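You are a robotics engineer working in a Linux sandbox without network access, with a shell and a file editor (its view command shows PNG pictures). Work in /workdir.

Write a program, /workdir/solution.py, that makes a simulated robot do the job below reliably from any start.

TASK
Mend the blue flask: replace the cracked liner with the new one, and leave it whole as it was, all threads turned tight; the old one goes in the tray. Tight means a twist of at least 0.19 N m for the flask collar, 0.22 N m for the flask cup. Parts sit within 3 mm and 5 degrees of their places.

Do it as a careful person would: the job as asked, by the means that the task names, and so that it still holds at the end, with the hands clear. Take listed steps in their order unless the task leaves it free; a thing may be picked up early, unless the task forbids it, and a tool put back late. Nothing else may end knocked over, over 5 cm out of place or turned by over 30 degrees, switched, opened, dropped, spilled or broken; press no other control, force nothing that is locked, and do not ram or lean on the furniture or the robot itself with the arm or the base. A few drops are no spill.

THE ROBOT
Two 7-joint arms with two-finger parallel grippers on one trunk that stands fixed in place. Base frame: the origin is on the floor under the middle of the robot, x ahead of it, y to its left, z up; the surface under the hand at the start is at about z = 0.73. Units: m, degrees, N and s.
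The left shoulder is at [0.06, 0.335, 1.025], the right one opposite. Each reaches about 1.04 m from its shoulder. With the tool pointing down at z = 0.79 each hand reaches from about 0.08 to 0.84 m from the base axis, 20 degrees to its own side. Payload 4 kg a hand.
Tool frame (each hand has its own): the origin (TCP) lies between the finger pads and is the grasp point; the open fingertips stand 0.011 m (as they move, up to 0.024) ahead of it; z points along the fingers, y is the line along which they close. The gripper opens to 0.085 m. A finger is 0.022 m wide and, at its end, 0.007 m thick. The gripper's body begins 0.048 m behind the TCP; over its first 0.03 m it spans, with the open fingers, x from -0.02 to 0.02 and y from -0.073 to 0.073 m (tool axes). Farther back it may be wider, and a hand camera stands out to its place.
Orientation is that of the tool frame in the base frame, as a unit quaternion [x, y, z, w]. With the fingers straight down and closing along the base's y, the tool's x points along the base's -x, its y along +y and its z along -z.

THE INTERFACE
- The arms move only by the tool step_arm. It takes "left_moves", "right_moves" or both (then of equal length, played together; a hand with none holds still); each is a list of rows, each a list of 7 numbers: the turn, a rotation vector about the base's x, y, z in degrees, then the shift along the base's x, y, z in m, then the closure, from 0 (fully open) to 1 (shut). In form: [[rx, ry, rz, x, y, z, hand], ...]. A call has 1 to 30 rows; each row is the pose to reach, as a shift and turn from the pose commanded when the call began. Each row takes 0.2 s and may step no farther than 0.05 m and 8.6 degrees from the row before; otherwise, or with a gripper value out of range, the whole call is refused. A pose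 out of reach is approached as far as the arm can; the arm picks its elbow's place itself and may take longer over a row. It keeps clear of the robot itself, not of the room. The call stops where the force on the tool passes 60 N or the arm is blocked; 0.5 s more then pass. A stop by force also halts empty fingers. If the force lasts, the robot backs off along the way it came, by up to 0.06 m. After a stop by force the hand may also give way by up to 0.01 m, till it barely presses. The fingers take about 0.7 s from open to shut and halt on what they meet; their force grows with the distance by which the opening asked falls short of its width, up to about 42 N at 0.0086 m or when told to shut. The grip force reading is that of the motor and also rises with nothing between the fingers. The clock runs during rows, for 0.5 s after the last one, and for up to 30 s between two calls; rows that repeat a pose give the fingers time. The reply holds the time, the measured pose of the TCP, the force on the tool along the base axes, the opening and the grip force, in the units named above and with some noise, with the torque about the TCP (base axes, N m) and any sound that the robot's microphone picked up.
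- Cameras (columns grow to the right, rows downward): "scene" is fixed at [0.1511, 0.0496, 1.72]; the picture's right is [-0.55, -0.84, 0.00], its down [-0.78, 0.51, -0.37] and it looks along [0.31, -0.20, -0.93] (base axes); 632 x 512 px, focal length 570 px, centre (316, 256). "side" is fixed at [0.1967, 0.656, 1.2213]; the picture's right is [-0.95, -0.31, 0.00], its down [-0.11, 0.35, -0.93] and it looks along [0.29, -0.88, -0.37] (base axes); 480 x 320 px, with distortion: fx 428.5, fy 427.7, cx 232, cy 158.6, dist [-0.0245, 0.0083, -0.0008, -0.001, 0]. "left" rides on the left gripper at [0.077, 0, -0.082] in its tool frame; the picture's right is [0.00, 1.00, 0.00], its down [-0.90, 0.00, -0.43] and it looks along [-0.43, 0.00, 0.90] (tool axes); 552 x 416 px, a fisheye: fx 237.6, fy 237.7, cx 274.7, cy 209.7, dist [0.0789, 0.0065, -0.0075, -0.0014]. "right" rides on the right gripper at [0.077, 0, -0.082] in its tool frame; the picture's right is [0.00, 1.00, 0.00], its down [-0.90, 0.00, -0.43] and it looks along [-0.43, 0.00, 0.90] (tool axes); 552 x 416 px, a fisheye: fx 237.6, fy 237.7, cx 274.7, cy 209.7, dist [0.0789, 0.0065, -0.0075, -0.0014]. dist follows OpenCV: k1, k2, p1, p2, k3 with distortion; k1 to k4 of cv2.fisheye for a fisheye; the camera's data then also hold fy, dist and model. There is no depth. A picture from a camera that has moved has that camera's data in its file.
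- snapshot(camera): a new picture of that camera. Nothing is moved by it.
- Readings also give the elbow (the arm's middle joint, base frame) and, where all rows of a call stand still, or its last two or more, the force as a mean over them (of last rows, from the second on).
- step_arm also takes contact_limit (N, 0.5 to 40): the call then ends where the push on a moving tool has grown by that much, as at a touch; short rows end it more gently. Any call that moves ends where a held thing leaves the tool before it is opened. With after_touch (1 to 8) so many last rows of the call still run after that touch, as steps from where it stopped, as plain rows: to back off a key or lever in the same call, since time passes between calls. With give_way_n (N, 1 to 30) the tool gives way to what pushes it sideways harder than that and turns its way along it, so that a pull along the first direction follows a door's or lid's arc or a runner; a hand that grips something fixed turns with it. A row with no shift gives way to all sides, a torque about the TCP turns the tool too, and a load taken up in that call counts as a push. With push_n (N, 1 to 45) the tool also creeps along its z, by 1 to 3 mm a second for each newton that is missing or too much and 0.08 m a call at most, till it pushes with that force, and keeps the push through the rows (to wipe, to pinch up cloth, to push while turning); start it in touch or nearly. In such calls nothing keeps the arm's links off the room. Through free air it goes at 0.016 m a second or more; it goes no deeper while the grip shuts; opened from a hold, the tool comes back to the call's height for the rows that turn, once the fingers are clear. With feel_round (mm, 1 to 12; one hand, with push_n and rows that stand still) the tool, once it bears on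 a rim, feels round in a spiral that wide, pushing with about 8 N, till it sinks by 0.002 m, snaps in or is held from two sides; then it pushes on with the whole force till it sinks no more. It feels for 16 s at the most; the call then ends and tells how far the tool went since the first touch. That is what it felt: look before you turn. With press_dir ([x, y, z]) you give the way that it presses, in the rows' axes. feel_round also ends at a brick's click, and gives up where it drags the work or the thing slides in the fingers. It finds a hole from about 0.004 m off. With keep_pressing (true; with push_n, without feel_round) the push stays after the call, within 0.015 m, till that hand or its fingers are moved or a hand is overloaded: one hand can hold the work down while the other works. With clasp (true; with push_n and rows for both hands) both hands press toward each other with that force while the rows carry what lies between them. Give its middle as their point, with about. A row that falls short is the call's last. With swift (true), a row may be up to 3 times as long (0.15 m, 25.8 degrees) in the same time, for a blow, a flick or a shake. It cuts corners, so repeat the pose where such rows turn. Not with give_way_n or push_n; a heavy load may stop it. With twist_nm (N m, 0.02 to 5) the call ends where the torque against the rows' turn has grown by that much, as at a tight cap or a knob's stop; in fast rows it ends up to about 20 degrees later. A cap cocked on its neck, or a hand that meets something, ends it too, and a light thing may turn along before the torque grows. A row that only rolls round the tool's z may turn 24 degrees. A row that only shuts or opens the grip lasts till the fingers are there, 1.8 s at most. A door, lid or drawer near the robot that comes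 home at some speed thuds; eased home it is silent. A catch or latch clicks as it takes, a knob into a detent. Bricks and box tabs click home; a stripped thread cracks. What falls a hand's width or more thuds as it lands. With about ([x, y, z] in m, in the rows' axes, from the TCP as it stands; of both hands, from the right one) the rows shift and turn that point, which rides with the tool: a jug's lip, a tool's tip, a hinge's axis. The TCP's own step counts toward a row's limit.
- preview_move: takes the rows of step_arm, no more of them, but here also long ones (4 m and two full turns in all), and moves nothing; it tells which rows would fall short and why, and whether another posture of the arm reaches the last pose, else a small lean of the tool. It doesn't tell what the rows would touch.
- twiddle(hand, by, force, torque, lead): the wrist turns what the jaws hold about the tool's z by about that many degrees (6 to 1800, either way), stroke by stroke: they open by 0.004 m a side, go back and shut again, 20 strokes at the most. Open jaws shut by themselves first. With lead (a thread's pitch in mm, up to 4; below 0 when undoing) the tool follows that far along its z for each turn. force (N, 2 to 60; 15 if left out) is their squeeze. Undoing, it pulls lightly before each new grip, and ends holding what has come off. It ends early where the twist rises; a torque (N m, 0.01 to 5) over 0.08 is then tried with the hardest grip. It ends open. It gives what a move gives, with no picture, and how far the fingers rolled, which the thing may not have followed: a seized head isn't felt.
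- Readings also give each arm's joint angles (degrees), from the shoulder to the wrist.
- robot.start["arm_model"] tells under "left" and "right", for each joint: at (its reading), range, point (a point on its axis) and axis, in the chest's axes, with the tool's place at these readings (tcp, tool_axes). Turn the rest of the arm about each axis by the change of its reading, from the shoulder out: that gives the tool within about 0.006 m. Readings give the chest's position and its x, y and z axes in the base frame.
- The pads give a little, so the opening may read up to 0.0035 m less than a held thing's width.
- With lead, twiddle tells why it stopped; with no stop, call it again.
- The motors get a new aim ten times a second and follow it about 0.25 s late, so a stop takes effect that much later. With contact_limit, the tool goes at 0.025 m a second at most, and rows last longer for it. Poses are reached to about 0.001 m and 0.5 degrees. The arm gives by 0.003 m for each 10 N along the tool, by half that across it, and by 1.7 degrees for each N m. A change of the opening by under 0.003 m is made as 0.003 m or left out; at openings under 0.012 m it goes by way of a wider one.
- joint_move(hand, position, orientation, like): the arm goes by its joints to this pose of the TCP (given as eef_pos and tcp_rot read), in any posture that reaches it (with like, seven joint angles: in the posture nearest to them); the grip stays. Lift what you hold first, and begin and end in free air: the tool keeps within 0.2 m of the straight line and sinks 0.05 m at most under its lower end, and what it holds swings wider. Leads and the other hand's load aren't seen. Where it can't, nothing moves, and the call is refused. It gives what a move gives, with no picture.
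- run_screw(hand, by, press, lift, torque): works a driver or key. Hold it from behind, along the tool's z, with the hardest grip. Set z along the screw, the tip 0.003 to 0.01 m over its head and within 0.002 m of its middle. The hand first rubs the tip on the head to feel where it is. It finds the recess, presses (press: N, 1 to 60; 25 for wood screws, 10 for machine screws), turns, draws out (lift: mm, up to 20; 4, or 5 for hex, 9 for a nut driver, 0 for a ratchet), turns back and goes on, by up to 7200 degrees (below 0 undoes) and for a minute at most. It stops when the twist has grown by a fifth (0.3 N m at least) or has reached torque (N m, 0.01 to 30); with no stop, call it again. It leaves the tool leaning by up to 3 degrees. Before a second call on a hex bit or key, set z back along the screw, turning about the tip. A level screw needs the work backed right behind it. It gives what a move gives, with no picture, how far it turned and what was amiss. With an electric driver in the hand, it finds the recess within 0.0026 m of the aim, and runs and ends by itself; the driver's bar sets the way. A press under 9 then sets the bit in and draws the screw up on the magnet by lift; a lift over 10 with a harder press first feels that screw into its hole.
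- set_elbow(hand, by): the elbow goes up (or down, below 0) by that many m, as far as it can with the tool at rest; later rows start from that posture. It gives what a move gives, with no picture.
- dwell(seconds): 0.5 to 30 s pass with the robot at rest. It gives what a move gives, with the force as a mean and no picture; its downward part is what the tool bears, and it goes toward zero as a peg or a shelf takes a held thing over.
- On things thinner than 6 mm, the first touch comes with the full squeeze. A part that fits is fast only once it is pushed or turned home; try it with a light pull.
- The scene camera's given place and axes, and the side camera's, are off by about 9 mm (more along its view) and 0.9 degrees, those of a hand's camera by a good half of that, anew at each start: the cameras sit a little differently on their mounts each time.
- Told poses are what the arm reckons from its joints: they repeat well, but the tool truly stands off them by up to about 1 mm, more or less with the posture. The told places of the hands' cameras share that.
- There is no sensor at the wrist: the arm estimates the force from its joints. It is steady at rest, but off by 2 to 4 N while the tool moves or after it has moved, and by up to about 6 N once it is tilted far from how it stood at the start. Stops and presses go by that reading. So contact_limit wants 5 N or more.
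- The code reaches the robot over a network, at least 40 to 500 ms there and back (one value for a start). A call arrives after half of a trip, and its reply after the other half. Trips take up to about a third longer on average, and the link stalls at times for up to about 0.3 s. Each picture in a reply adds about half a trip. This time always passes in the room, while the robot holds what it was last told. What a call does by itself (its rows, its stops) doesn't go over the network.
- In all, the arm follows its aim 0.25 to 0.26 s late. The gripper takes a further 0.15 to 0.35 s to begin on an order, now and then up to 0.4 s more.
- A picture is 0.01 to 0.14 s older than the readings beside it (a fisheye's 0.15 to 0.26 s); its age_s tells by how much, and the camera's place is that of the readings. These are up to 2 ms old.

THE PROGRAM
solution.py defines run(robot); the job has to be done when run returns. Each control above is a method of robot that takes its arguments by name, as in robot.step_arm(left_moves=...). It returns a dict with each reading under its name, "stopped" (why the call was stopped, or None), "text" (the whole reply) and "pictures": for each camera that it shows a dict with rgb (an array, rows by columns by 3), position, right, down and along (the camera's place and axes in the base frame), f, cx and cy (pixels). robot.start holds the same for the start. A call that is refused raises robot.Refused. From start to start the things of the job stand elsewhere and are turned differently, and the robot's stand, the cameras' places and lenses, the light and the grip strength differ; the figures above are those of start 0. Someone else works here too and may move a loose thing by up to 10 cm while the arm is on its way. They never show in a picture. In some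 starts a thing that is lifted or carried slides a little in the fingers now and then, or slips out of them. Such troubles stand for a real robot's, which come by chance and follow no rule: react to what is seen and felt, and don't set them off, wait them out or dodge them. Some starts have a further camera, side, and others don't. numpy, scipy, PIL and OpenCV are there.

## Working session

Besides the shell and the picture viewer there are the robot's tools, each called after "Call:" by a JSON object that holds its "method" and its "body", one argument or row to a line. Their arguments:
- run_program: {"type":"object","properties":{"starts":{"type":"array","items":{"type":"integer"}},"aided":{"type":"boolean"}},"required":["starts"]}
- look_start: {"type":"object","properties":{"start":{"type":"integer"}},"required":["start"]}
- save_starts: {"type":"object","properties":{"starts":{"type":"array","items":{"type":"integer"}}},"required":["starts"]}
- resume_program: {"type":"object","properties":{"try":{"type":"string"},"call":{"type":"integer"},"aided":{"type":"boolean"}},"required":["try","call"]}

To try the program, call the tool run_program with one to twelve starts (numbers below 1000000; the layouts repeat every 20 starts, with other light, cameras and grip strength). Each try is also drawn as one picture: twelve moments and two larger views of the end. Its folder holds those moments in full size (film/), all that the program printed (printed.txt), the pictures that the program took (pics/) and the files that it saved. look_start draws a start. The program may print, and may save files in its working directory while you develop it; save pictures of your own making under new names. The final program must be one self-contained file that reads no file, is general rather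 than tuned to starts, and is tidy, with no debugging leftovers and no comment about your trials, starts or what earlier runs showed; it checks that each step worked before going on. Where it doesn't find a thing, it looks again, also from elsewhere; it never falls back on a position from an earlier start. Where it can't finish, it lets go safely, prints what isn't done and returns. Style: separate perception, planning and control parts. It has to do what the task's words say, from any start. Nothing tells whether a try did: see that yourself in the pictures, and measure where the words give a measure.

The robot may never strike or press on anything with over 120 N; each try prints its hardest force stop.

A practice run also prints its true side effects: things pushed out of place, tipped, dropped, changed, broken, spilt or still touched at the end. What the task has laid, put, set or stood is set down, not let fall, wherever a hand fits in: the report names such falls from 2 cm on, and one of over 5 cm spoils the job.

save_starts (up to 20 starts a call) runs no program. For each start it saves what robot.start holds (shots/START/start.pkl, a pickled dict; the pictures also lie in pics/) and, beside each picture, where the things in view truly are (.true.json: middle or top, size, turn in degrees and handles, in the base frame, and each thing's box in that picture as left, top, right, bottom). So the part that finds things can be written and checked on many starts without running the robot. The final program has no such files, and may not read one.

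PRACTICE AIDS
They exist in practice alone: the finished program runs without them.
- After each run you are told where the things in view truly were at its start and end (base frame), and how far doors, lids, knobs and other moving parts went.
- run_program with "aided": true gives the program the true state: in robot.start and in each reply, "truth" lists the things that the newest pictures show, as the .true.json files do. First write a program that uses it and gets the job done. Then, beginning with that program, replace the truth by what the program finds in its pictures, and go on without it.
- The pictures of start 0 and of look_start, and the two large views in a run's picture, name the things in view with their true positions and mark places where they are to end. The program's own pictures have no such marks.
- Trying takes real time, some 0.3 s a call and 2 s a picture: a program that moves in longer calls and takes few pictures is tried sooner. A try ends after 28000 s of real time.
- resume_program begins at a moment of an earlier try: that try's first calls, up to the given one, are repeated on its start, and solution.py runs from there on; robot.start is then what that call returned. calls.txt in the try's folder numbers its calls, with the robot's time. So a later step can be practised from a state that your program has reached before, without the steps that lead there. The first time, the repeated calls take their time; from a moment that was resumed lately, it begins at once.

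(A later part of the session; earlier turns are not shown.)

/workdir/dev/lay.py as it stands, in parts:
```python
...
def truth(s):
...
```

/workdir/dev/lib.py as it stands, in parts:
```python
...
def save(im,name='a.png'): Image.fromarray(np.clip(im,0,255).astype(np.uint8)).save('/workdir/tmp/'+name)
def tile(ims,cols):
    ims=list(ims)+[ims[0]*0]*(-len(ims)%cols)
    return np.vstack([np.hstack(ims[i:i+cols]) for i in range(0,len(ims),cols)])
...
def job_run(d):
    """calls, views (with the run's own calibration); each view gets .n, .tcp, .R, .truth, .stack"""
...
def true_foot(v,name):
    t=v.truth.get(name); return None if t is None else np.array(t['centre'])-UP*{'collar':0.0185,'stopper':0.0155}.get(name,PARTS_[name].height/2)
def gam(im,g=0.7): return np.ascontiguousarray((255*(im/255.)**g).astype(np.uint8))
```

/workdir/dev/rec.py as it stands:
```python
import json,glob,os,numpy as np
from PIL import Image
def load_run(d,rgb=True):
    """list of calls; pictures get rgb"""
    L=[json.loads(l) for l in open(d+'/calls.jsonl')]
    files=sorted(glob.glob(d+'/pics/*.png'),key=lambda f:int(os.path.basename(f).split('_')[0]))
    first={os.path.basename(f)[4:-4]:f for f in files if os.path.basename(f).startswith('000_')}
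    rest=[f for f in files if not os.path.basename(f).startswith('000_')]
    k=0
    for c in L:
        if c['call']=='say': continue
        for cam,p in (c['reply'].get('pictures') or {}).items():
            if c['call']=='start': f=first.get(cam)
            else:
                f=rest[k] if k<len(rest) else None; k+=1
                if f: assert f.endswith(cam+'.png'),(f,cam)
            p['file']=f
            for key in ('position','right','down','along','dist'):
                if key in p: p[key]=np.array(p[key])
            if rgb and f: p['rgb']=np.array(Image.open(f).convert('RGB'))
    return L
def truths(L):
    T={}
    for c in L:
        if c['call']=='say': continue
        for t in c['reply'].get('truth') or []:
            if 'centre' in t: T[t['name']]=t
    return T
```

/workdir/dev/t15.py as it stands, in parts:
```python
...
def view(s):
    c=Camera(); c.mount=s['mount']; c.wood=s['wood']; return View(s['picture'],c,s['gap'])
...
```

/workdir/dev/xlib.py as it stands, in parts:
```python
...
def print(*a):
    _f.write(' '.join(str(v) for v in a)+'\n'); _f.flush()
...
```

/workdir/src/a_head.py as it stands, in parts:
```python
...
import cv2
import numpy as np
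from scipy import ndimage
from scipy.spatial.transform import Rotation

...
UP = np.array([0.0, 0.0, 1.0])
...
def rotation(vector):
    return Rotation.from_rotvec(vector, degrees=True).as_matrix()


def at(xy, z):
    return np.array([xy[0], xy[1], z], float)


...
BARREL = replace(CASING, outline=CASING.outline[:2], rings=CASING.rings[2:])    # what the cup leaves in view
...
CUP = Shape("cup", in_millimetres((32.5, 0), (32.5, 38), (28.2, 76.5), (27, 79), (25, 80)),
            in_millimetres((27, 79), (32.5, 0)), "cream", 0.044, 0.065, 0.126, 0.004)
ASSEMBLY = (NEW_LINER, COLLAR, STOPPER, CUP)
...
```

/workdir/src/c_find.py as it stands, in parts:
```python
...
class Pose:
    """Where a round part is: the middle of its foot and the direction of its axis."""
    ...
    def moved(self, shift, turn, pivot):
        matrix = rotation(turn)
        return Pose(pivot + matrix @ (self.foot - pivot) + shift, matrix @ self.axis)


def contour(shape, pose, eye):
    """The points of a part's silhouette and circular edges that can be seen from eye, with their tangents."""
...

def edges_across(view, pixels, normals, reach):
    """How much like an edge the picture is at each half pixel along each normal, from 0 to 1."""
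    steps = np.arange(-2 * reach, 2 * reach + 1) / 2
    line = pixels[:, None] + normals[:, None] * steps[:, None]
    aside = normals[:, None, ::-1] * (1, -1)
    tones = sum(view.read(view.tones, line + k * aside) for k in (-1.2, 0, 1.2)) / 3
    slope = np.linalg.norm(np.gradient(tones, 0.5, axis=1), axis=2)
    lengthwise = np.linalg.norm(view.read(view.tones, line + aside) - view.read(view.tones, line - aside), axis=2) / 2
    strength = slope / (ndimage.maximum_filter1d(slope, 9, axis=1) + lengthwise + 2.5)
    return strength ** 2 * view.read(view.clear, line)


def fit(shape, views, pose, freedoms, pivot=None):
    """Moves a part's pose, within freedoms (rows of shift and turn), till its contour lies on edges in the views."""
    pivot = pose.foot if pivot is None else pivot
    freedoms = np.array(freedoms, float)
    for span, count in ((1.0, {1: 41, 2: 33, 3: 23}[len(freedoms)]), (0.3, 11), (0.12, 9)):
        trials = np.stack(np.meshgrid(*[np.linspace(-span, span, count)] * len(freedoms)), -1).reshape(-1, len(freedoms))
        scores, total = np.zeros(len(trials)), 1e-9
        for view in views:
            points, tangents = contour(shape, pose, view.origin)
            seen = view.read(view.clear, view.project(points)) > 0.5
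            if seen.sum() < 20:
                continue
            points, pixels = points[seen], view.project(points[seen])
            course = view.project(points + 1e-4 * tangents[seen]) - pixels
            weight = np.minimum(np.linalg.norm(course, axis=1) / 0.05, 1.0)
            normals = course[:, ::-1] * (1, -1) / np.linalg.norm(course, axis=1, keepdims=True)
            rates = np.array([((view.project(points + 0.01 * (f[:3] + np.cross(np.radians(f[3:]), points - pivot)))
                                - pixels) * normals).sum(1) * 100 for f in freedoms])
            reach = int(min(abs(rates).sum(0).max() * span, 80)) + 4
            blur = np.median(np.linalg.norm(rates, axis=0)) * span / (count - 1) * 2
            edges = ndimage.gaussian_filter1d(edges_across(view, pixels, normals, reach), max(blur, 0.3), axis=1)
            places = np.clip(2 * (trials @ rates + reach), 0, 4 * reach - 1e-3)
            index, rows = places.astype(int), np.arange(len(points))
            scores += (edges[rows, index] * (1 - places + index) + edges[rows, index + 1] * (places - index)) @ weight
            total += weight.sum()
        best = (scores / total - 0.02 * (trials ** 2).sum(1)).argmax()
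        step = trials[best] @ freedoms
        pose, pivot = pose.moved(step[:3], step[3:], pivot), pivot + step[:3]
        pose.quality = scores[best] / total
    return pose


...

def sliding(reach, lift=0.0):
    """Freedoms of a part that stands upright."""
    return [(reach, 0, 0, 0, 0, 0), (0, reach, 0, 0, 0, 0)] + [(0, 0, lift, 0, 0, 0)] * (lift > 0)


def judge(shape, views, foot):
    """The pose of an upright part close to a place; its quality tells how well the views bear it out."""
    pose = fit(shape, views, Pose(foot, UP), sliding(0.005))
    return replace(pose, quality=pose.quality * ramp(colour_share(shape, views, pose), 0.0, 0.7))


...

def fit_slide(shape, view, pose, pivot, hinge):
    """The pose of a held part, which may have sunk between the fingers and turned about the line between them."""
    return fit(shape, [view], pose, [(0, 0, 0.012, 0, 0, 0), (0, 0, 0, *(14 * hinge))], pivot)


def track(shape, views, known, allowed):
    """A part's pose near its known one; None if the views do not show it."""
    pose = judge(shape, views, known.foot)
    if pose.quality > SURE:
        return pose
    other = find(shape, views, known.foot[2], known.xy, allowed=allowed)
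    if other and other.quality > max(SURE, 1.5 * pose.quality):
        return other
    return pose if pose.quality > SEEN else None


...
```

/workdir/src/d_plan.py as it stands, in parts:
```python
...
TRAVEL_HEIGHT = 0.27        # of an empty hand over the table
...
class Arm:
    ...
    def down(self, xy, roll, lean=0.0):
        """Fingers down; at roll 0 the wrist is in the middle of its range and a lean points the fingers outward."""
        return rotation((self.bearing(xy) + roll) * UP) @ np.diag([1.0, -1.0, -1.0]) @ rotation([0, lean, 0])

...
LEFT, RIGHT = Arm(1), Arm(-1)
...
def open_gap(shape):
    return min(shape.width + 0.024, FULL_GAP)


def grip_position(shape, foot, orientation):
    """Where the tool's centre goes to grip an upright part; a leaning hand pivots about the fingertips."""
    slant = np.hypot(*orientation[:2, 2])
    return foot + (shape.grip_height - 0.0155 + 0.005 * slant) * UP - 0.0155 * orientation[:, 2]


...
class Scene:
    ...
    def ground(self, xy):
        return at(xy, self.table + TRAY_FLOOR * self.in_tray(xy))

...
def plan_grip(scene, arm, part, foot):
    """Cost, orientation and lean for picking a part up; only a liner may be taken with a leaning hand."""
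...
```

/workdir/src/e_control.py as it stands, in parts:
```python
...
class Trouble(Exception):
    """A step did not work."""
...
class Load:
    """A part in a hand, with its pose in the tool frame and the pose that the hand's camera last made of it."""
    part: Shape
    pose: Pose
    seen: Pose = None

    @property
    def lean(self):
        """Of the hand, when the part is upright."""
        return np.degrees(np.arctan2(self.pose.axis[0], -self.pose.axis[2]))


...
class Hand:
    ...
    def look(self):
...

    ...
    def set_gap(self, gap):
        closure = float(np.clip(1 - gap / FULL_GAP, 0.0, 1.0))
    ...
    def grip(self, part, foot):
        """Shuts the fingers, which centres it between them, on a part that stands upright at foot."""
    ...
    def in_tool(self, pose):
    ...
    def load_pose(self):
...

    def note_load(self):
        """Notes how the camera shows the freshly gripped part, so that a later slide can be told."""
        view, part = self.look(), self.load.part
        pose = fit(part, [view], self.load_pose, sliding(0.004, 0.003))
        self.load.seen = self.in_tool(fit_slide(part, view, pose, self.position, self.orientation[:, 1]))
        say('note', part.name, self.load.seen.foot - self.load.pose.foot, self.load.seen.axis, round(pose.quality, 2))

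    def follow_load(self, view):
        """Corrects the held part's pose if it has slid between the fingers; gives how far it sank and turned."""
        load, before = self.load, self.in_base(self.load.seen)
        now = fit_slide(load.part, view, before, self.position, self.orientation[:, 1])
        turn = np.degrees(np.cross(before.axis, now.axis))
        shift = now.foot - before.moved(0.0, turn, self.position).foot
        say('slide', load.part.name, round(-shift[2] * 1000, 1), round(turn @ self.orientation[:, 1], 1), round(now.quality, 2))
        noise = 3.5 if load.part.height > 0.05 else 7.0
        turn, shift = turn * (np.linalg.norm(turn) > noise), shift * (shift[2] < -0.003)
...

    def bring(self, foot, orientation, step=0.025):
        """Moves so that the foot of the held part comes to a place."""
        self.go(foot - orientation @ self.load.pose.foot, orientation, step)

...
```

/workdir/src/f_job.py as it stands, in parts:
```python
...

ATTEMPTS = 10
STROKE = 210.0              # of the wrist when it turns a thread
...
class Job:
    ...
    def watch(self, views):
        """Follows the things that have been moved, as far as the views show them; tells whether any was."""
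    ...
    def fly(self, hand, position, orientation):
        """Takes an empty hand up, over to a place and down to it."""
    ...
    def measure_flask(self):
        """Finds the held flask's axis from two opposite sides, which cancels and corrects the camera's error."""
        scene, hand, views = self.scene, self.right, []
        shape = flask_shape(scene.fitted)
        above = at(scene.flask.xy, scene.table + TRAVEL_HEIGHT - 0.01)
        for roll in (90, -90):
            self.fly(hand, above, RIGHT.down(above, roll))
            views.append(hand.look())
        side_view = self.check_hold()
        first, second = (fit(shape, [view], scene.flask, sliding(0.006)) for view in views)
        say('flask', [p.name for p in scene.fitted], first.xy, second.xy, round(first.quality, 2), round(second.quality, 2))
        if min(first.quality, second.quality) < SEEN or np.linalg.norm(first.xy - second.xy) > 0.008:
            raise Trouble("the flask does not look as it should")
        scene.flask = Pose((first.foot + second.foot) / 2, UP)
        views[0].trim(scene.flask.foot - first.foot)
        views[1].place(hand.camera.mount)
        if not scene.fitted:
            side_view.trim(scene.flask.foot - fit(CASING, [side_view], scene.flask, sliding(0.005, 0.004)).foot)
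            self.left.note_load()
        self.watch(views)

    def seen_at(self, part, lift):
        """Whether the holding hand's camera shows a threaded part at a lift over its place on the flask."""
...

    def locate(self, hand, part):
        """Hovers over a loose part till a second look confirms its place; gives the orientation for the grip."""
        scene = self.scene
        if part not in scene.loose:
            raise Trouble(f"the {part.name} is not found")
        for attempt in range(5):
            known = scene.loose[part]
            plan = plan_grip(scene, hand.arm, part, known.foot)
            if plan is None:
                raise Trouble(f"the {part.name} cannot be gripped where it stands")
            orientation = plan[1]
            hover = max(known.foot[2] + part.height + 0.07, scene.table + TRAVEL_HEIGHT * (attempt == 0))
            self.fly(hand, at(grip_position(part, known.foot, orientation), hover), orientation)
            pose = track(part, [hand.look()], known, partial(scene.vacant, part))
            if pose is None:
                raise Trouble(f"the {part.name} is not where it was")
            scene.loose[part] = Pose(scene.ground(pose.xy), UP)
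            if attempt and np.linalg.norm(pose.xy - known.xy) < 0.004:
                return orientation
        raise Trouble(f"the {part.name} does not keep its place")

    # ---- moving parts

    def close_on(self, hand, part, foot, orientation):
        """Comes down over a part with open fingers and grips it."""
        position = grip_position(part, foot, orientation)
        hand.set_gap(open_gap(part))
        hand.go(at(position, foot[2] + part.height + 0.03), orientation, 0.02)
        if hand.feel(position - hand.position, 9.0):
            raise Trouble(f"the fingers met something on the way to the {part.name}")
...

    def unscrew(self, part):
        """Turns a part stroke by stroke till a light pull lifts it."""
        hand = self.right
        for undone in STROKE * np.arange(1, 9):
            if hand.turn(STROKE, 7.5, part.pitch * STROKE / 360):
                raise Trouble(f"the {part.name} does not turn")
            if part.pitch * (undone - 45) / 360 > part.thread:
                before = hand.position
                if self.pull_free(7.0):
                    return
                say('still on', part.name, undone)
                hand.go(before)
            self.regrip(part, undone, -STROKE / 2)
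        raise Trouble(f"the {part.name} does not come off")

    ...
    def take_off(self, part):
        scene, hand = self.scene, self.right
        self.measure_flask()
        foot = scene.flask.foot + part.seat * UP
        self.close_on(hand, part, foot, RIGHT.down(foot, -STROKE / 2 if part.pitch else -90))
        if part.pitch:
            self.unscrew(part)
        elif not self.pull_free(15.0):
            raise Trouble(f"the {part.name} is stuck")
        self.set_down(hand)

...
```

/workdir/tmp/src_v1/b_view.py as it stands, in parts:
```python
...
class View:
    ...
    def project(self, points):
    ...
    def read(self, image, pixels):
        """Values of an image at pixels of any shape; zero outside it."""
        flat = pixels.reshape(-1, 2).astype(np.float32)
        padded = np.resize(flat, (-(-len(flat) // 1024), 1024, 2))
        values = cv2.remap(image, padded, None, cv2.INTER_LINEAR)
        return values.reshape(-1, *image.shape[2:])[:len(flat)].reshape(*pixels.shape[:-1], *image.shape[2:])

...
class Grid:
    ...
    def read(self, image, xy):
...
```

View /workdir/tmp/a.png

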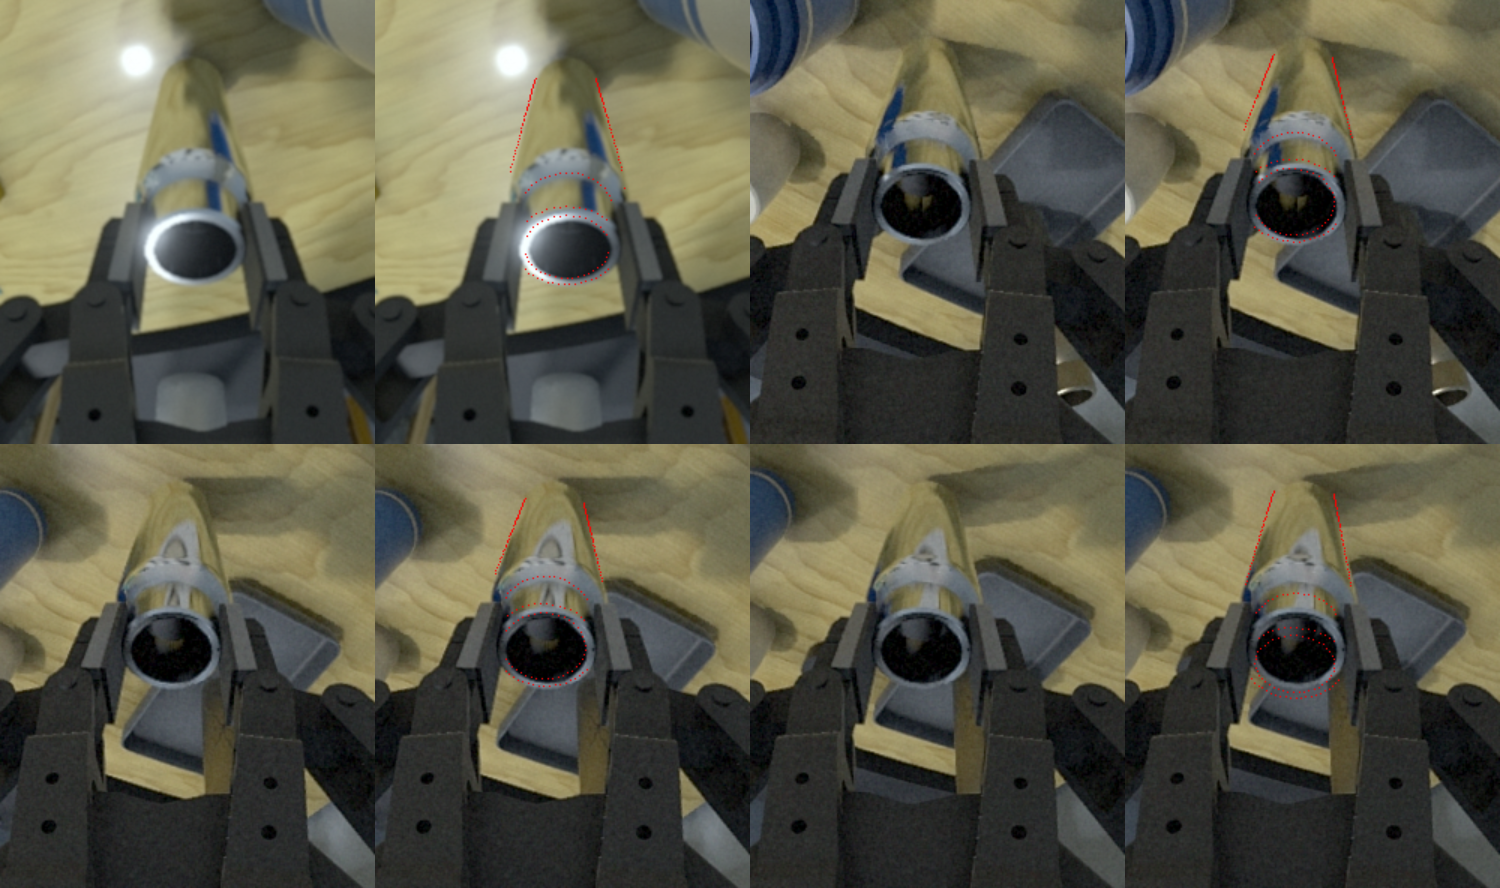

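```bash
cd /workdir; cp -r src tmp/src_v2; python - <<'E'
p='src/c_find.py'; s=open(p).read()
a=s.index('def fit_slide'); b=s.index('def track')
s=s[:a]+'''def find_slide(shape, pose, before, now, pivot, hinge):
    """How far a held part has sunk, and turned about the line between the fingers, from one view to another."""
    points, pixels, normals, weight = visible_contour(shape, pose, now)
    pattern, edges = edges_across(before, pixels, normals, 4), edges_across(now, pixels, normals, 44)
    pattern = (pattern - pattern.mean(1, keepdims=True)) * weight[:, None]
    match = np.einsum("ik,isk->is", pattern, sliding_window_view(edges, pattern.shape[1], axis=1))
    sinks, turns = np.arange(-0.002, 0.0201, 0.0005), np.arange(-20, 20.1, 0.5)
    turned = pivot + (points - pivot) @ rotation(turns[:, None] * hinge).transpose(0, 2, 1)
    offsets = ((now.project(turned - sinks[:, None, None, None] * UP) - pixels) * normals).sum(-1)
    scores = match[np.arange(len(points)), np.clip(2 * offsets + 80.5, 0, 160).astype(int)].sum(-1)
    sink, turn = np.unravel_index(scores.argmax(), scores.shape)
    find_slide.info = (scores.max(), match[:, 80].sum(), (pattern * edges_across(before, pixels, normals, 4)).sum())
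    return sinks[sink], turns[turn]


'''+s[b:]
s=s.replace('''def edges_across(''','''def visible_contour(shape, pose, view):
    """The contour's points that a view shows, with their pixels, their normals there and their weights."""
    points, tangents = contour(shape, pose, view.origin)
    seen = view.read(view.clear, view.project(points)) > 0.5
    points, pixels = points[seen], view.project(points[seen])
    course = view.project(points + 1e-4 * tangents[seen]) - pixels
    length = np.linalg.norm(course, axis=1)
    return points, pixels, course[:, ::-1] * (1, -1) / length[:, None], np.minimum(length / 0.05, 1.0)


def edges_across(''')
a=s.index("            points, tangents = contour(shape, pose, view.origin)\n            seen ="); b=s.index("            rates = np.array(")
s=s[:a]+'''            points, pixels, normals, weight = visible_contour(shape, pose, view)
            if len(points) < 20:
                continue
'''+s[b:]
s=s.replace('''def fit(shape, views, pose, freedoms, pivot=None):
    """Moves a part's pose, within freedoms (rows of shift and turn), till its contour lies on edges in the views."""
    pivot = pose.foot if pivot is None else pivot
    freedoms = np.array(freedoms, float)
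    for span, count in ((1.0, {1: 41, 2: 33, 3: 23}[len(freedoms)]), (0.3, 11), (0.12, 9)):
''','''def fit(shape, views, pose, reach, lift=0.0):
    """Shifts an upright part sideways within reach, and up or down within lift, till its contour lies on edges."""
    freedoms = np.diag([reach, reach, lift])[:3 if lift else 2]
    for span, count in ((1.0, 23 if lift else 33), (0.3, 11), (0.12, 9)):
''')
s=s.replace('''            rates = np.array([((view.project(points + 0.01 * (f[:3] + np.cross(np.radians(f[3:]), points - pivot)))
                                - pixels) * normals).sum(1) * 100 for f in freedoms])
            reach = int(min(abs(rates).sum(0).max() * span, 80)) + 4
''','''            rates = ((view.project(points + 0.01 * freedoms[:, None]) - pixels) * normals).sum(-1) * 100
            extent = int(min(abs(rates).sum(0).max() * span, 80)) + 4
''')
s=s.replace("edges_across(view, pixels, normals, reach), max(blur, 0.3), axis=1)\n            places = np.clip(2 * (trials @ rates + reach), 0, 4 * reach - 1e-3)","edges_across(view, pixels, normals, extent), max(blur, 0.3), axis=1)\n            places = np.clip(2 * (trials @ rates + extent), 0, 4 * extent - 1e-3)")
s=s.replace('''        step = trials[best] @ freedoms
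        pose, pivot = pose.moved(step[:3], step[3:], pivot), pivot + step[:3]
        pose.quality = scores[best] / total
''','''        pose = Pose(pose.foot + trials[best] @ freedoms, pose.axis, scores[best] / total)
''')
a=s.index('def sliding'); b=s.index('def judge'); s=s[:a]+s[b:]
import re
s=re.sub(r'sliding\(([^()]*)\)',r'\1',s)
open(p,'w').write(s)
p='src/f_job.py'; s=open(p).read(); s=re.sub(r'sliding\(([^()]*)\)',r'\1',s); open(p,'w').write(s)
p='src/a_head.py'; s=open(p).read(); s=s.replace("import numpy as np\n","import numpy as np\nfrom numpy.lib.stride_tricks import sliding_window_view\n"); open(p,'w').write(s)
p='src/b_view.py'; s=open(p).read()
s=s.replace("padded = np.resize(flat, (-(-len(flat) // 1024), 1024, 2))","padded = np.resize(flat, (len(flat) // 1024 + 1, 1024, 2))")
open(p,'w').write(s)
E
cat > dev/t23.py <<'E'
exec(open('/workdir/dev/lib.py').read())
say=lambda *a:None
rows=[]
for d in sorted(sum([glob.glob('/workdir/runs/'+a+'*') for a in sys.argv[1:]],[])):
    L,V=job_run(d); ref={}
    says={}
    for c in L:
        if c['call']=='say' and c['text'].split()[0] in('note','slide'): says.setdefault(c['n'],[]).append(c['text'])
    for v in V:
        for t in says.get(v.n,[]):
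            name=re.match(r'\w+ ([a-z ]+?) [-\[\d]',t).group(1); part=BARREL if name=='casing' else PARTS_[name]
            f=true_foot(v,name)
            if f is None: continue
            rel=(np.array(v.truth[name]['centre'])-v.tcp)@v.R
            if t.startswith('note'): ref[v.hand]=(v,(f-v.tcp)@v.R*(1,0,1),UP@v.R,rel); continue
            if v.hand not in ref: continue
            v0,foot,ax,rel0=ref[v.hand]
            t0=time.time(); sink,turn=find_slide(part,Pose(v.tcp+v.R@foot,v.R@ax),v0,v,v.tcp,v.R[:,1]); dt=time.time()-t0
            i=find_slide.info
            rows.append((name,sink*1000,turn,i[0]/i[2],i[1]/i[2]))
            if sink>0.002 or abs(turn)>2 or abs(rel-rel0).max()>0.0025 or i[0]/i[2]<0.4: print(d[-8:],v.n,t,'| new',round(sink*1000,1),turn,np.round(np.array(i[:2])/i[2],2),'true',(rel-rel0)*1000,v.truth[name].get('tilt'),round(dt,2))
for n in sorted({r[0] for r in rows}):
    a=np.array([r[1:] for r in rows if r[0]==n]); print(n,len(a),'p5',np.percentile(a,5,axis=0),'p50',np.median(a,axis=0),'p95',np.percentile(a,95,axis=0))
E
python dev/t23.py 020 021
```

```text
start139 97 slide stopper -1.1 0.4 0.36 | new 2.5 -7.5 [0.87 0.77] true [-2.53  0.35  0.1 ] 0 0.03
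start157 140 slide collar 3.4 0.4 0.25 | new 2.5 0.0 [ 0.24 -0.08] true [0.25 0.31 3.9 ] 0 0.08
start157 268 slide stopper 1.1 -3.9 0.5 | new 0.5 -2.5 [0.91 0.83] true [-0.06  0.24 -0.  ] 0 0.03
start162 209 slide stopper 1.9 3.9 0.47 | new 1.0 -2.5 [0.83 0.74] true [-0.07 -0.35  0.03] 8 0.03
start166 222 slide collar 5.6 0.0 0.36 | new 5.5 -0.5 [ 0.58 -0.01] true [-0.67  1.88  5.6 ] 0 0.09
start168 220 slide collar -1.1 0.0 0.31 | new 0.0 0.5 [0.37 0.36] true [ 2.1  -0.31 -0.41] 0 0.08
start168 378 slide collar 3.0 0.0 0.36 | new 3.0 0.0 [ 0.6  -0.01] true [-1.16  0.23  3.2 ] 0 0.08
start168 463 slide collar -0.8 0.0 0.41 | new -1.5 0.0 [0.29 0.24] true [ 1.03 -0.25 -0.11] 0 0.08
start171 71 slide new liner 3.0 -1.7 0.42 | new 3.0 -3.0 [0.71 0.02] true [-0.14  0.87  2.6 ] 1 0.06
start171 172 slide casing 0.8 -0.5 0.28 | new 11.0 0.0 [0.72 0.63] true [ 0.09  0.07 -0.13] 0 0.05
start171 183 slide stopper -0.4 5.7 0.4 | new 3.5 -3.5 [ 0.7  -0.09] true [0.93 0.4  2.4 ] 0 0.03
start171 194 slide casing 0.8 -0.5 0.28 | new 11.0 0.0 [0.72 0.61] true [ 0.09  0.17 -0.15] 0 0.05
start171 231 slide casing 0.8 -0.4 0.33 | new 11.0 0.0 [0.68 0.59] true [-0.01  0.07 -0.12] 0 0.05
casing 120 p5 [ 0.   -0.52  0.47  0.38] p50 [0.   0.   0.87 0.86] p95 [1.   0.5  0.96 0.95]
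collar 20 p5 [-0.55 -0.52  0.29 -0.02] p50 [ 0.   -0.5   0.65  0.59] p95 [3.13 0.03 0.86 0.83]
cracked liner 7 p5 [-0.5  -0.7   0.52  0.52] p50 [0.   0.   0.56 0.56] p95 [0.   1.   0.63 0.63]
cup 17 p5 [-0.1  -0.1   0.72  0.64] p50 [0.   0.   0.9  0.87] p95 [0.6  0.1  1.11 1.11]
new liner 18 p5 [-0.5  -1.3   0.54  0.45] p50 [0.   0.   0.68 0.66] p95 [0.45 0.65 0.82 0.82]
stopper 22 p5 [-0.97 -3.45  0.72  0.41] p50 [0.   0.   0.93 0.91] p95 [2.42 1.5  1.05 1.03]
```

```bash
cd /workdir; python dev/show.py 021_start162 198 216 tc | grep -v -E " find | tray " | cut -c1-200;  cat > dev/t22.py <<'E'
exec(open('/workdir/dev/lib.py').read())
ims=[]
for r,a,b in (('021_start162',202,210),('020_start139',92,97),('021_start171',176,184)):
  L,V=job_run(r)
  for v in V:
    if a<=v.n<=b and v.hand=='right':
        im=gam(v.picture['rgb']); ims+=[cv2.resize(im[140:340,175:375],None,fx=2,fy=2)]; print(r,v.n,v.truth['stopper'])
save(tile(ims,4))
E
python dev/t22.py
```

```text
198 |    T | stopper (0.479, 0.058, 0.953) t0 y-122
198 370s go/move/_forced r [0.4784, 0.0582, 0.9733] F [1.1, 2.3, -1.1] gap 0.0375  
199 372s carry/raise_elbow/_forced r [0.4786, 0.0583, 0.9733] F [1.0, 1.4, -1.2] gap 0.0375  
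200 |    T | stopper (0.359, 0.129, 0.953) t1 y35
200 376s go/move/_forced r [0.3585, 0.1294, 0.973] F [0.9, -0.9, -0.8] gap 0.0375  
201 |    T | stopper (0.341, 0.14, 0.952) t1 y59
201 378s go/move/_forced r [0.3399, 0.1403, 0.9722] F [1.8, 1.3, -0.3] gap 0.0375  
202 378s slide stopper 1.5 -7.7 0.42
203 380s go/move/_forced r [0.3399, 0.1401, 0.9735] F [2.3, 0.9, -1.0] gap 0.0375  
204 |    T | stopper (0.343, 0.14, 0.953) t6 y-91
204 384s go/move/_forced r [0.34, 0.1404, 0.9728] F [2.5, 1.7, -0.8] gap 0.0375  
205 |    T | stopper (0.342, 0.138, 0.952) t8 y-121
205 386s go/move/_forced r [0.3396, 0.1405, 0.9724] F [1.9, 1.7, -0.1] gap 0.0375  
207 |    T | stopper (0.342, 0.138, 0.954) t8 y-121
207 388s go/move/_forced r [0.3396, 0.1404, 0.9738] F [1.0, 1.7, -0.2] gap 0.0375  
208 389s go/move/_forced r [0.3404, 0.1398, 0.9728] F [1.1, 1.3, -0.4] gap 0.0375  
209 389s slide stopper 1.9 3.9 0.47
210 |    T | stopper (0.343, 0.138, 0.786) t7 y-121
210 392s go/move/_forced r [0.34, 0.14, 0.8059] F [1.1, 1.4, 0.9] gap 0.0375  
211 |    T | stopper (0.343, 0.137, 0.747) t7 y-121
211 396s feel/move/_forced r [0.3403, 0.1395, 0.7669] F [0.2, 0.3, 0.8] gap 0.0375 stopped in row 12 (right hand): the force on the tool changed by as mu 
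211 396s down stopper [ 0.0004 -0.0004  0.0009]
212 |    T | stopper (0.345, 0.136, 0.745) t0 y-121
212 397s set_gap/rows/_forced r [0.3403, 0.1395, 0.7669] F [0.3, 0.5, 0.5] gap 0.0623  
213 399s go/move/_forced r [0.3401, 0.14, 1.001] F [-1.1, -0.1, -0.2] gap 0.0623  
214 404s go/move/_forced r [0.4558, 0.0722, 1.0007] F [2.0, 0.7, 1.2] gap 0.0623  
215 406s go/move/_forced r [0.4788, 0.0575, 1.0008] F [-0.1, 2.3, -0.2] gap 0.0623  
216 407s go/move/_forced r [0.4782, 0.058, 0.9904] F [-0.5, 1.3, 0.6] gap 0.0623  
021_start162 202 {'name': 'flask stopper', 'centre': [0.341, 0.14, 0.952], 'size': [0.038, 0.038, 0.031], 'yaw': 59.0, 'tilt': 1, 'foot_top_z': [0.936, 0.968]}
021_start162 206 {'name': 'flask stopper', 'centre': [0.342, 0.138, 0.953], 'size': [0.038, 0.038, 0.031], 'yaw': -121.0, 'tilt': 8, 'foot_top_z': [0.934, 0.971]}
021_start162 209 {'name': 'flask stopper', 'centre': [0.343, 0.138, 0.953], 'size': [0.038, 0.038, 0.031], 'yaw': -121.0, 'tilt': 8, 'foot_top_z': [0.934, 0.971]}
020_start139 92 {'name': 'flask stopper', 'centre': [0.485, -0.036, 0.913], 'size': [0.038, 0.038, 0.031], 'yaw': -116.0, 'tilt': 0, 'foot_top_z': [0.897, 0.928]}
020_start139 97 {'name': 'flask stopper', 'centre': [0.261, 0.019, 0.953], 'size': [0.038, 0.038, 0.031], 'yaw': 29.0, 'tilt': 0, 'foot_top_z': [0.937, 0.968]}
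021_start171 177 {'name': 'flask stopper', 'centre': [0.537, 0.002, 0.913], 'size': [0.038, 0.038, 0.031], 'yaw': -84.0, 'tilt': 0, 'foot_top_z': [0.897, 0.928]}
021_start171 183 {'name': 'flask stopper', 'centre': [0.36, 0.14, 0.95], 'size': [0.038, 0.038, 0.031], 'yaw': 85.0, 'tilt': 0, 'foot_top_z': [0.935, 0.966]}
```

View /workdir/tmp/a.png

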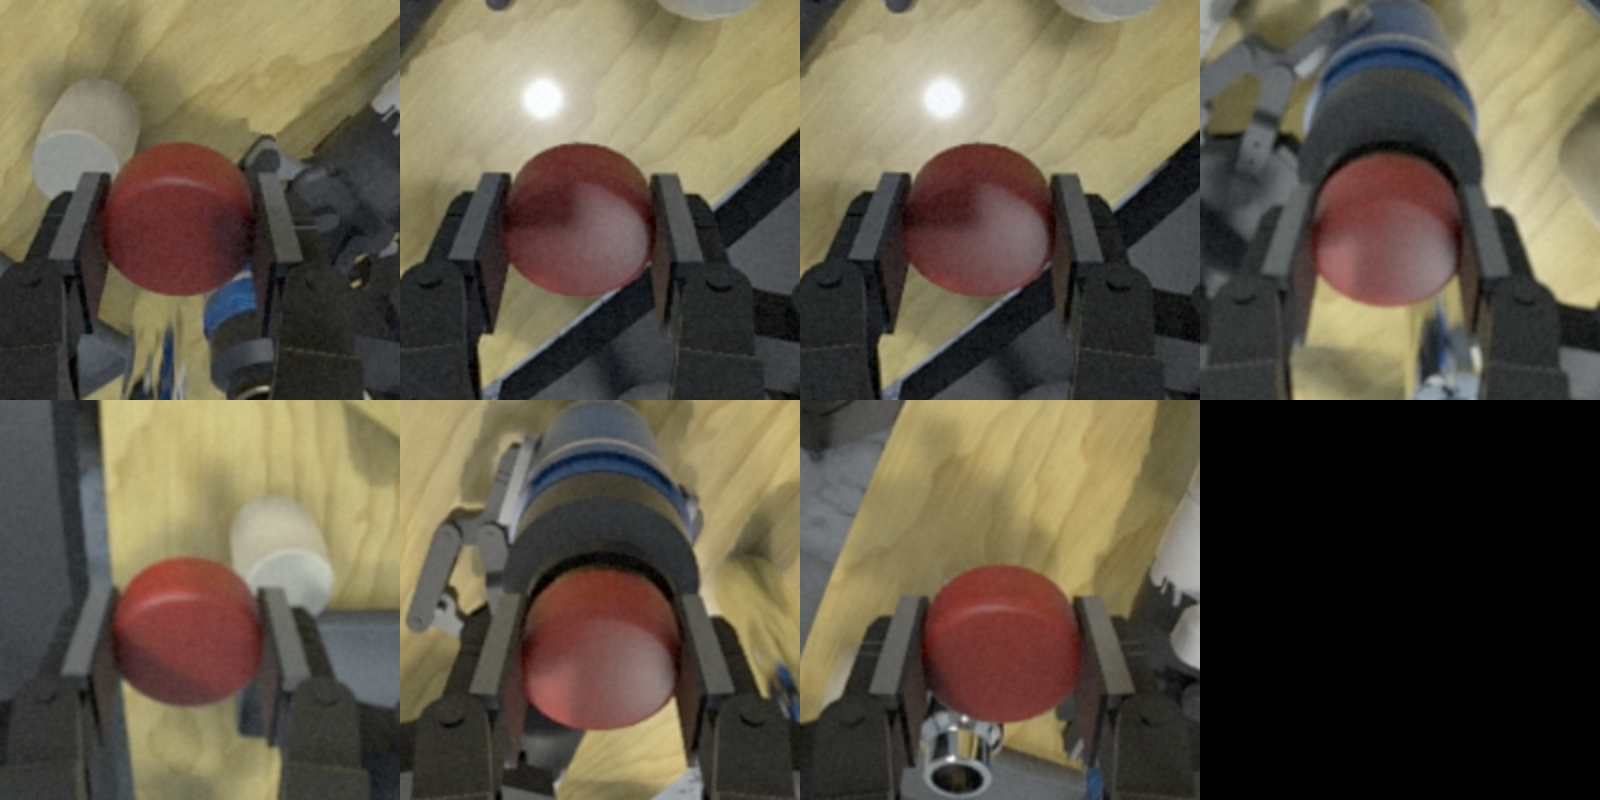

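```bash
cd /workdir; python - <<'E'
p='src/c_find.py'; s=open(p).read()
s=s.replace('''    sink, turn = np.unravel_index(scores.argmax(), scores.shape)
    find_slide.info = (scores.max(), match[:, 80].sum(), (pattern * edges_across(before, pixels, normals, 4)).sum())
    return sinks[sink], turns[turn]
''','''    sink, turn = np.unravel_index(scores.argmax(), scores.shape)
    say('slide', shape.name, round(sinks[sink] * 1000, 1), turns[turn], round(match[:, 80].sum() / scores.max(), 2))
    return (sinks[sink], turns[turn]) if scores.max() > 2 * match[:, 80].sum() else (0.0, 0.0)
''')
open(p,'w').write(s)
p='src/e_control.py'; s=open(p).read()
s=s.replace('''    """A part in a hand, with its pose in the tool frame and the pose that the hand's camera last made of it."""
    part: Shape
    pose: Pose
    seen: Pose = None
''','''    """A part in a hand, with its pose in the tool frame and a view of it in that pose."""
    part: Shape
    pose: Pose
    view: View = None
''')
a=s.index('    def note_load'); b=s.index('    def bring')
s=s[:a]+'''    def note_load(self):
        """Notes how the camera shows the freshly gripped part, so that a later slide can be told."""
        self.load.view = self.look()
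        say('note', self.load.part.name, 0)

    def follow_load(self, view):
        """Corrects the held part's pose if it has slid between the fingers; gives how far it sank and turned."""
        load, hinge = self.load, self.orientation[:, 1]
        sunk, turned = find_slide(load.part, self.load_pose, load.view, view, self.position, hinge)
        turned *= abs(turned) > (4 if load.part.height > 0.05 else 7)
        if sunk or turned:
            load.pose, load.view = self.in_tool(self.load_pose.moved(-sunk * UP, turned * hinge, self.position)), view
        return sunk, turned

'''+s[b:]
open(p,'w').write(s)
p='src/f_job.py'; s=open(p).read()
s=s.replace("""            self.left.note_load()
        self.watch(views)""","""        self.watch(views)""")
a=s.index('    def locate'); b=s.index('    # ---- moving parts')
s=s[:a]+'''    def locate(self, hand, part):
        """Finds a loose part from high up and confirms it from just above; gives the orientation for the grip."""
        scene = self.scene
        if part not in scene.loose:
            raise Trouble(f"the {part.name} is not found")
        hand.set_gap(open_gap(part))
        for close in (False, True) * 4:
            known = scene.loose[part]
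            plan = plan_grip(scene, hand.arm, part, known.foot)
            if plan is None:
                raise Trouble(f"the {part.name} cannot be gripped where it stands")
            orientation = plan[1]
            hover = known.foot[2] + part.height + 0.03 if close else scene.table + TRAVEL_HEIGHT
            self.fly(hand, at(grip_position(part, known.foot, orientation), hover), orientation)
            pose = track(part, [hand.look()], known, partial(scene.vacant, part))
            say('locate', part.name, close, pose and (pose.xy - known.xy, round(pose.quality, 2)))
            if pose and (not close or np.linalg.norm(pose.xy - known.xy) < 0.006):
                scene.loose[part] = Pose(scene.ground(pose.xy), UP)
                if close:
                    return orientation
            elif not close:
                break
        raise Trouble(f"the {part.name} does not keep its place")

'''+s[b:]
s=s.replace('''    def unscrew(self, part):
        """Turns a part stroke by stroke till a light pull lifts it."""
        hand = self.right
        for undone in STROKE * np.arange(1, 9):
''','''    def unscrew(self, part, lift):
        """Turns a part, which stands at a lift over its place, stroke by stroke till a light pull frees it."""
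        hand = self.right
        for undone in 360 * lift / part.pitch + STROKE * np.arange(1, 9):
''')
s=s.replace('''        foot = scene.flask.foot + part.seat * UP
        self.close_on(hand, part, foot, RIGHT.down(foot, -STROKE / 2 if part.pitch else -90))
        if part.pitch:
            self.unscrew(part)
''','''        lift = part.thread if part.pitch and not self.seen_at(part, 0.0) else 0.0
        foot = scene.flask.foot + (part.seat + lift) * UP
        self.close_on(hand, part, foot, RIGHT.down(foot, -STROKE / 2 if part.pitch else -90))
        if part.pitch:
            self.unscrew(part, lift)
''')
s=s.replace("ATTEMPTS = 10","ATTEMPTS = 12")
open(p,'w').write(s)
p='src/a_head.py'; s=open(p).read()
s=s.replace('"cream", 0.044,','"cream", 0.046,'); open(p,'w').write(s)
E
grep -n "fit(" src/*.py; cat dev/replay.py; dev/mk.sh
```

```text
src/b_view.py:190:    def misfit(x):
src/b_view.py:212:            errors = misfit(unknowns)
src/b_view.py:214:            slopes = np.array([((misfit(unknowns + 1e-3 * step) - errors) * trust).ravel() / 1e-3
src/b_view.py:223:    say('calib', len(pairs), np.median(np.linalg.norm(misfit(unknowns), axis=1)) * 1000, unknowns[-6 * len(views):].reshape(-1, 6).std(0))
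src/b_view.py:224:    return table, int((np.linalg.norm(misfit(unknowns), axis=1) < 0.001).sum())
src/c_find.py:76:def fit(shape, views, pose, reach, lift=0.0):
src/c_find.py:133:    pose = fit(shape, views, Pose(foot, UP), 0.005)
src/f_job.py:98:        first, second = (fit(shape, [view], scene.flask, 0.006) for view in views)
src/f_job.py:106:            side_view.trim(scene.flask.foot - fit(CASING, [side_view], scene.flask, 0.005, 0.004).foot)
src/f_job.py:112:        pose = fit(part, [self.left.look()], Pose(seat + 0.007 * UP, UP), 0.002, 0.010)
src/f_job.py:235:            pose = fit(flask_shape(scene.fitted), views, scene.flask, 0.005 if back else 0.012)
# replay.py run [from]: feeds a recorded try's replies to the current sources till the calls differ
exec(open('/workdir/dev/lib.py').read())
np.set_printoptions(precision=4)
class End(BaseException): pass
class Fake:
    class Refused(Exception): pass
    def __init__(s,L): s.L=[c for c in L if c['call']!='say']; s.start=s.L[0]['reply']; s.n=0
    def __getattr__(s,name):
        def call(**k):
            s.n+=1
            if s.n>=len(s.L) or s.L[s.n]['call']!=name or set(k)!=set(s.L[s.n]['args']):
                raise End(f'{s.n}: {name} {list(k)}')
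            return s.L[s.n]['reply']
        return call
if __name__=='__main__':
    d=glob.glob('/workdir/runs/*'+sys.argv[1]+'*')[-1]; F=Fake(load_run(d)); first=int(sys.argv[2]) if len(sys.argv)>2 else 0
    say=lambda *a: F.n>=first and print(F.n,*[str(x).replace('np.float64','')[:200] for x in a])
    try: run(F)
    except End as e: print('diverged at',e)
```

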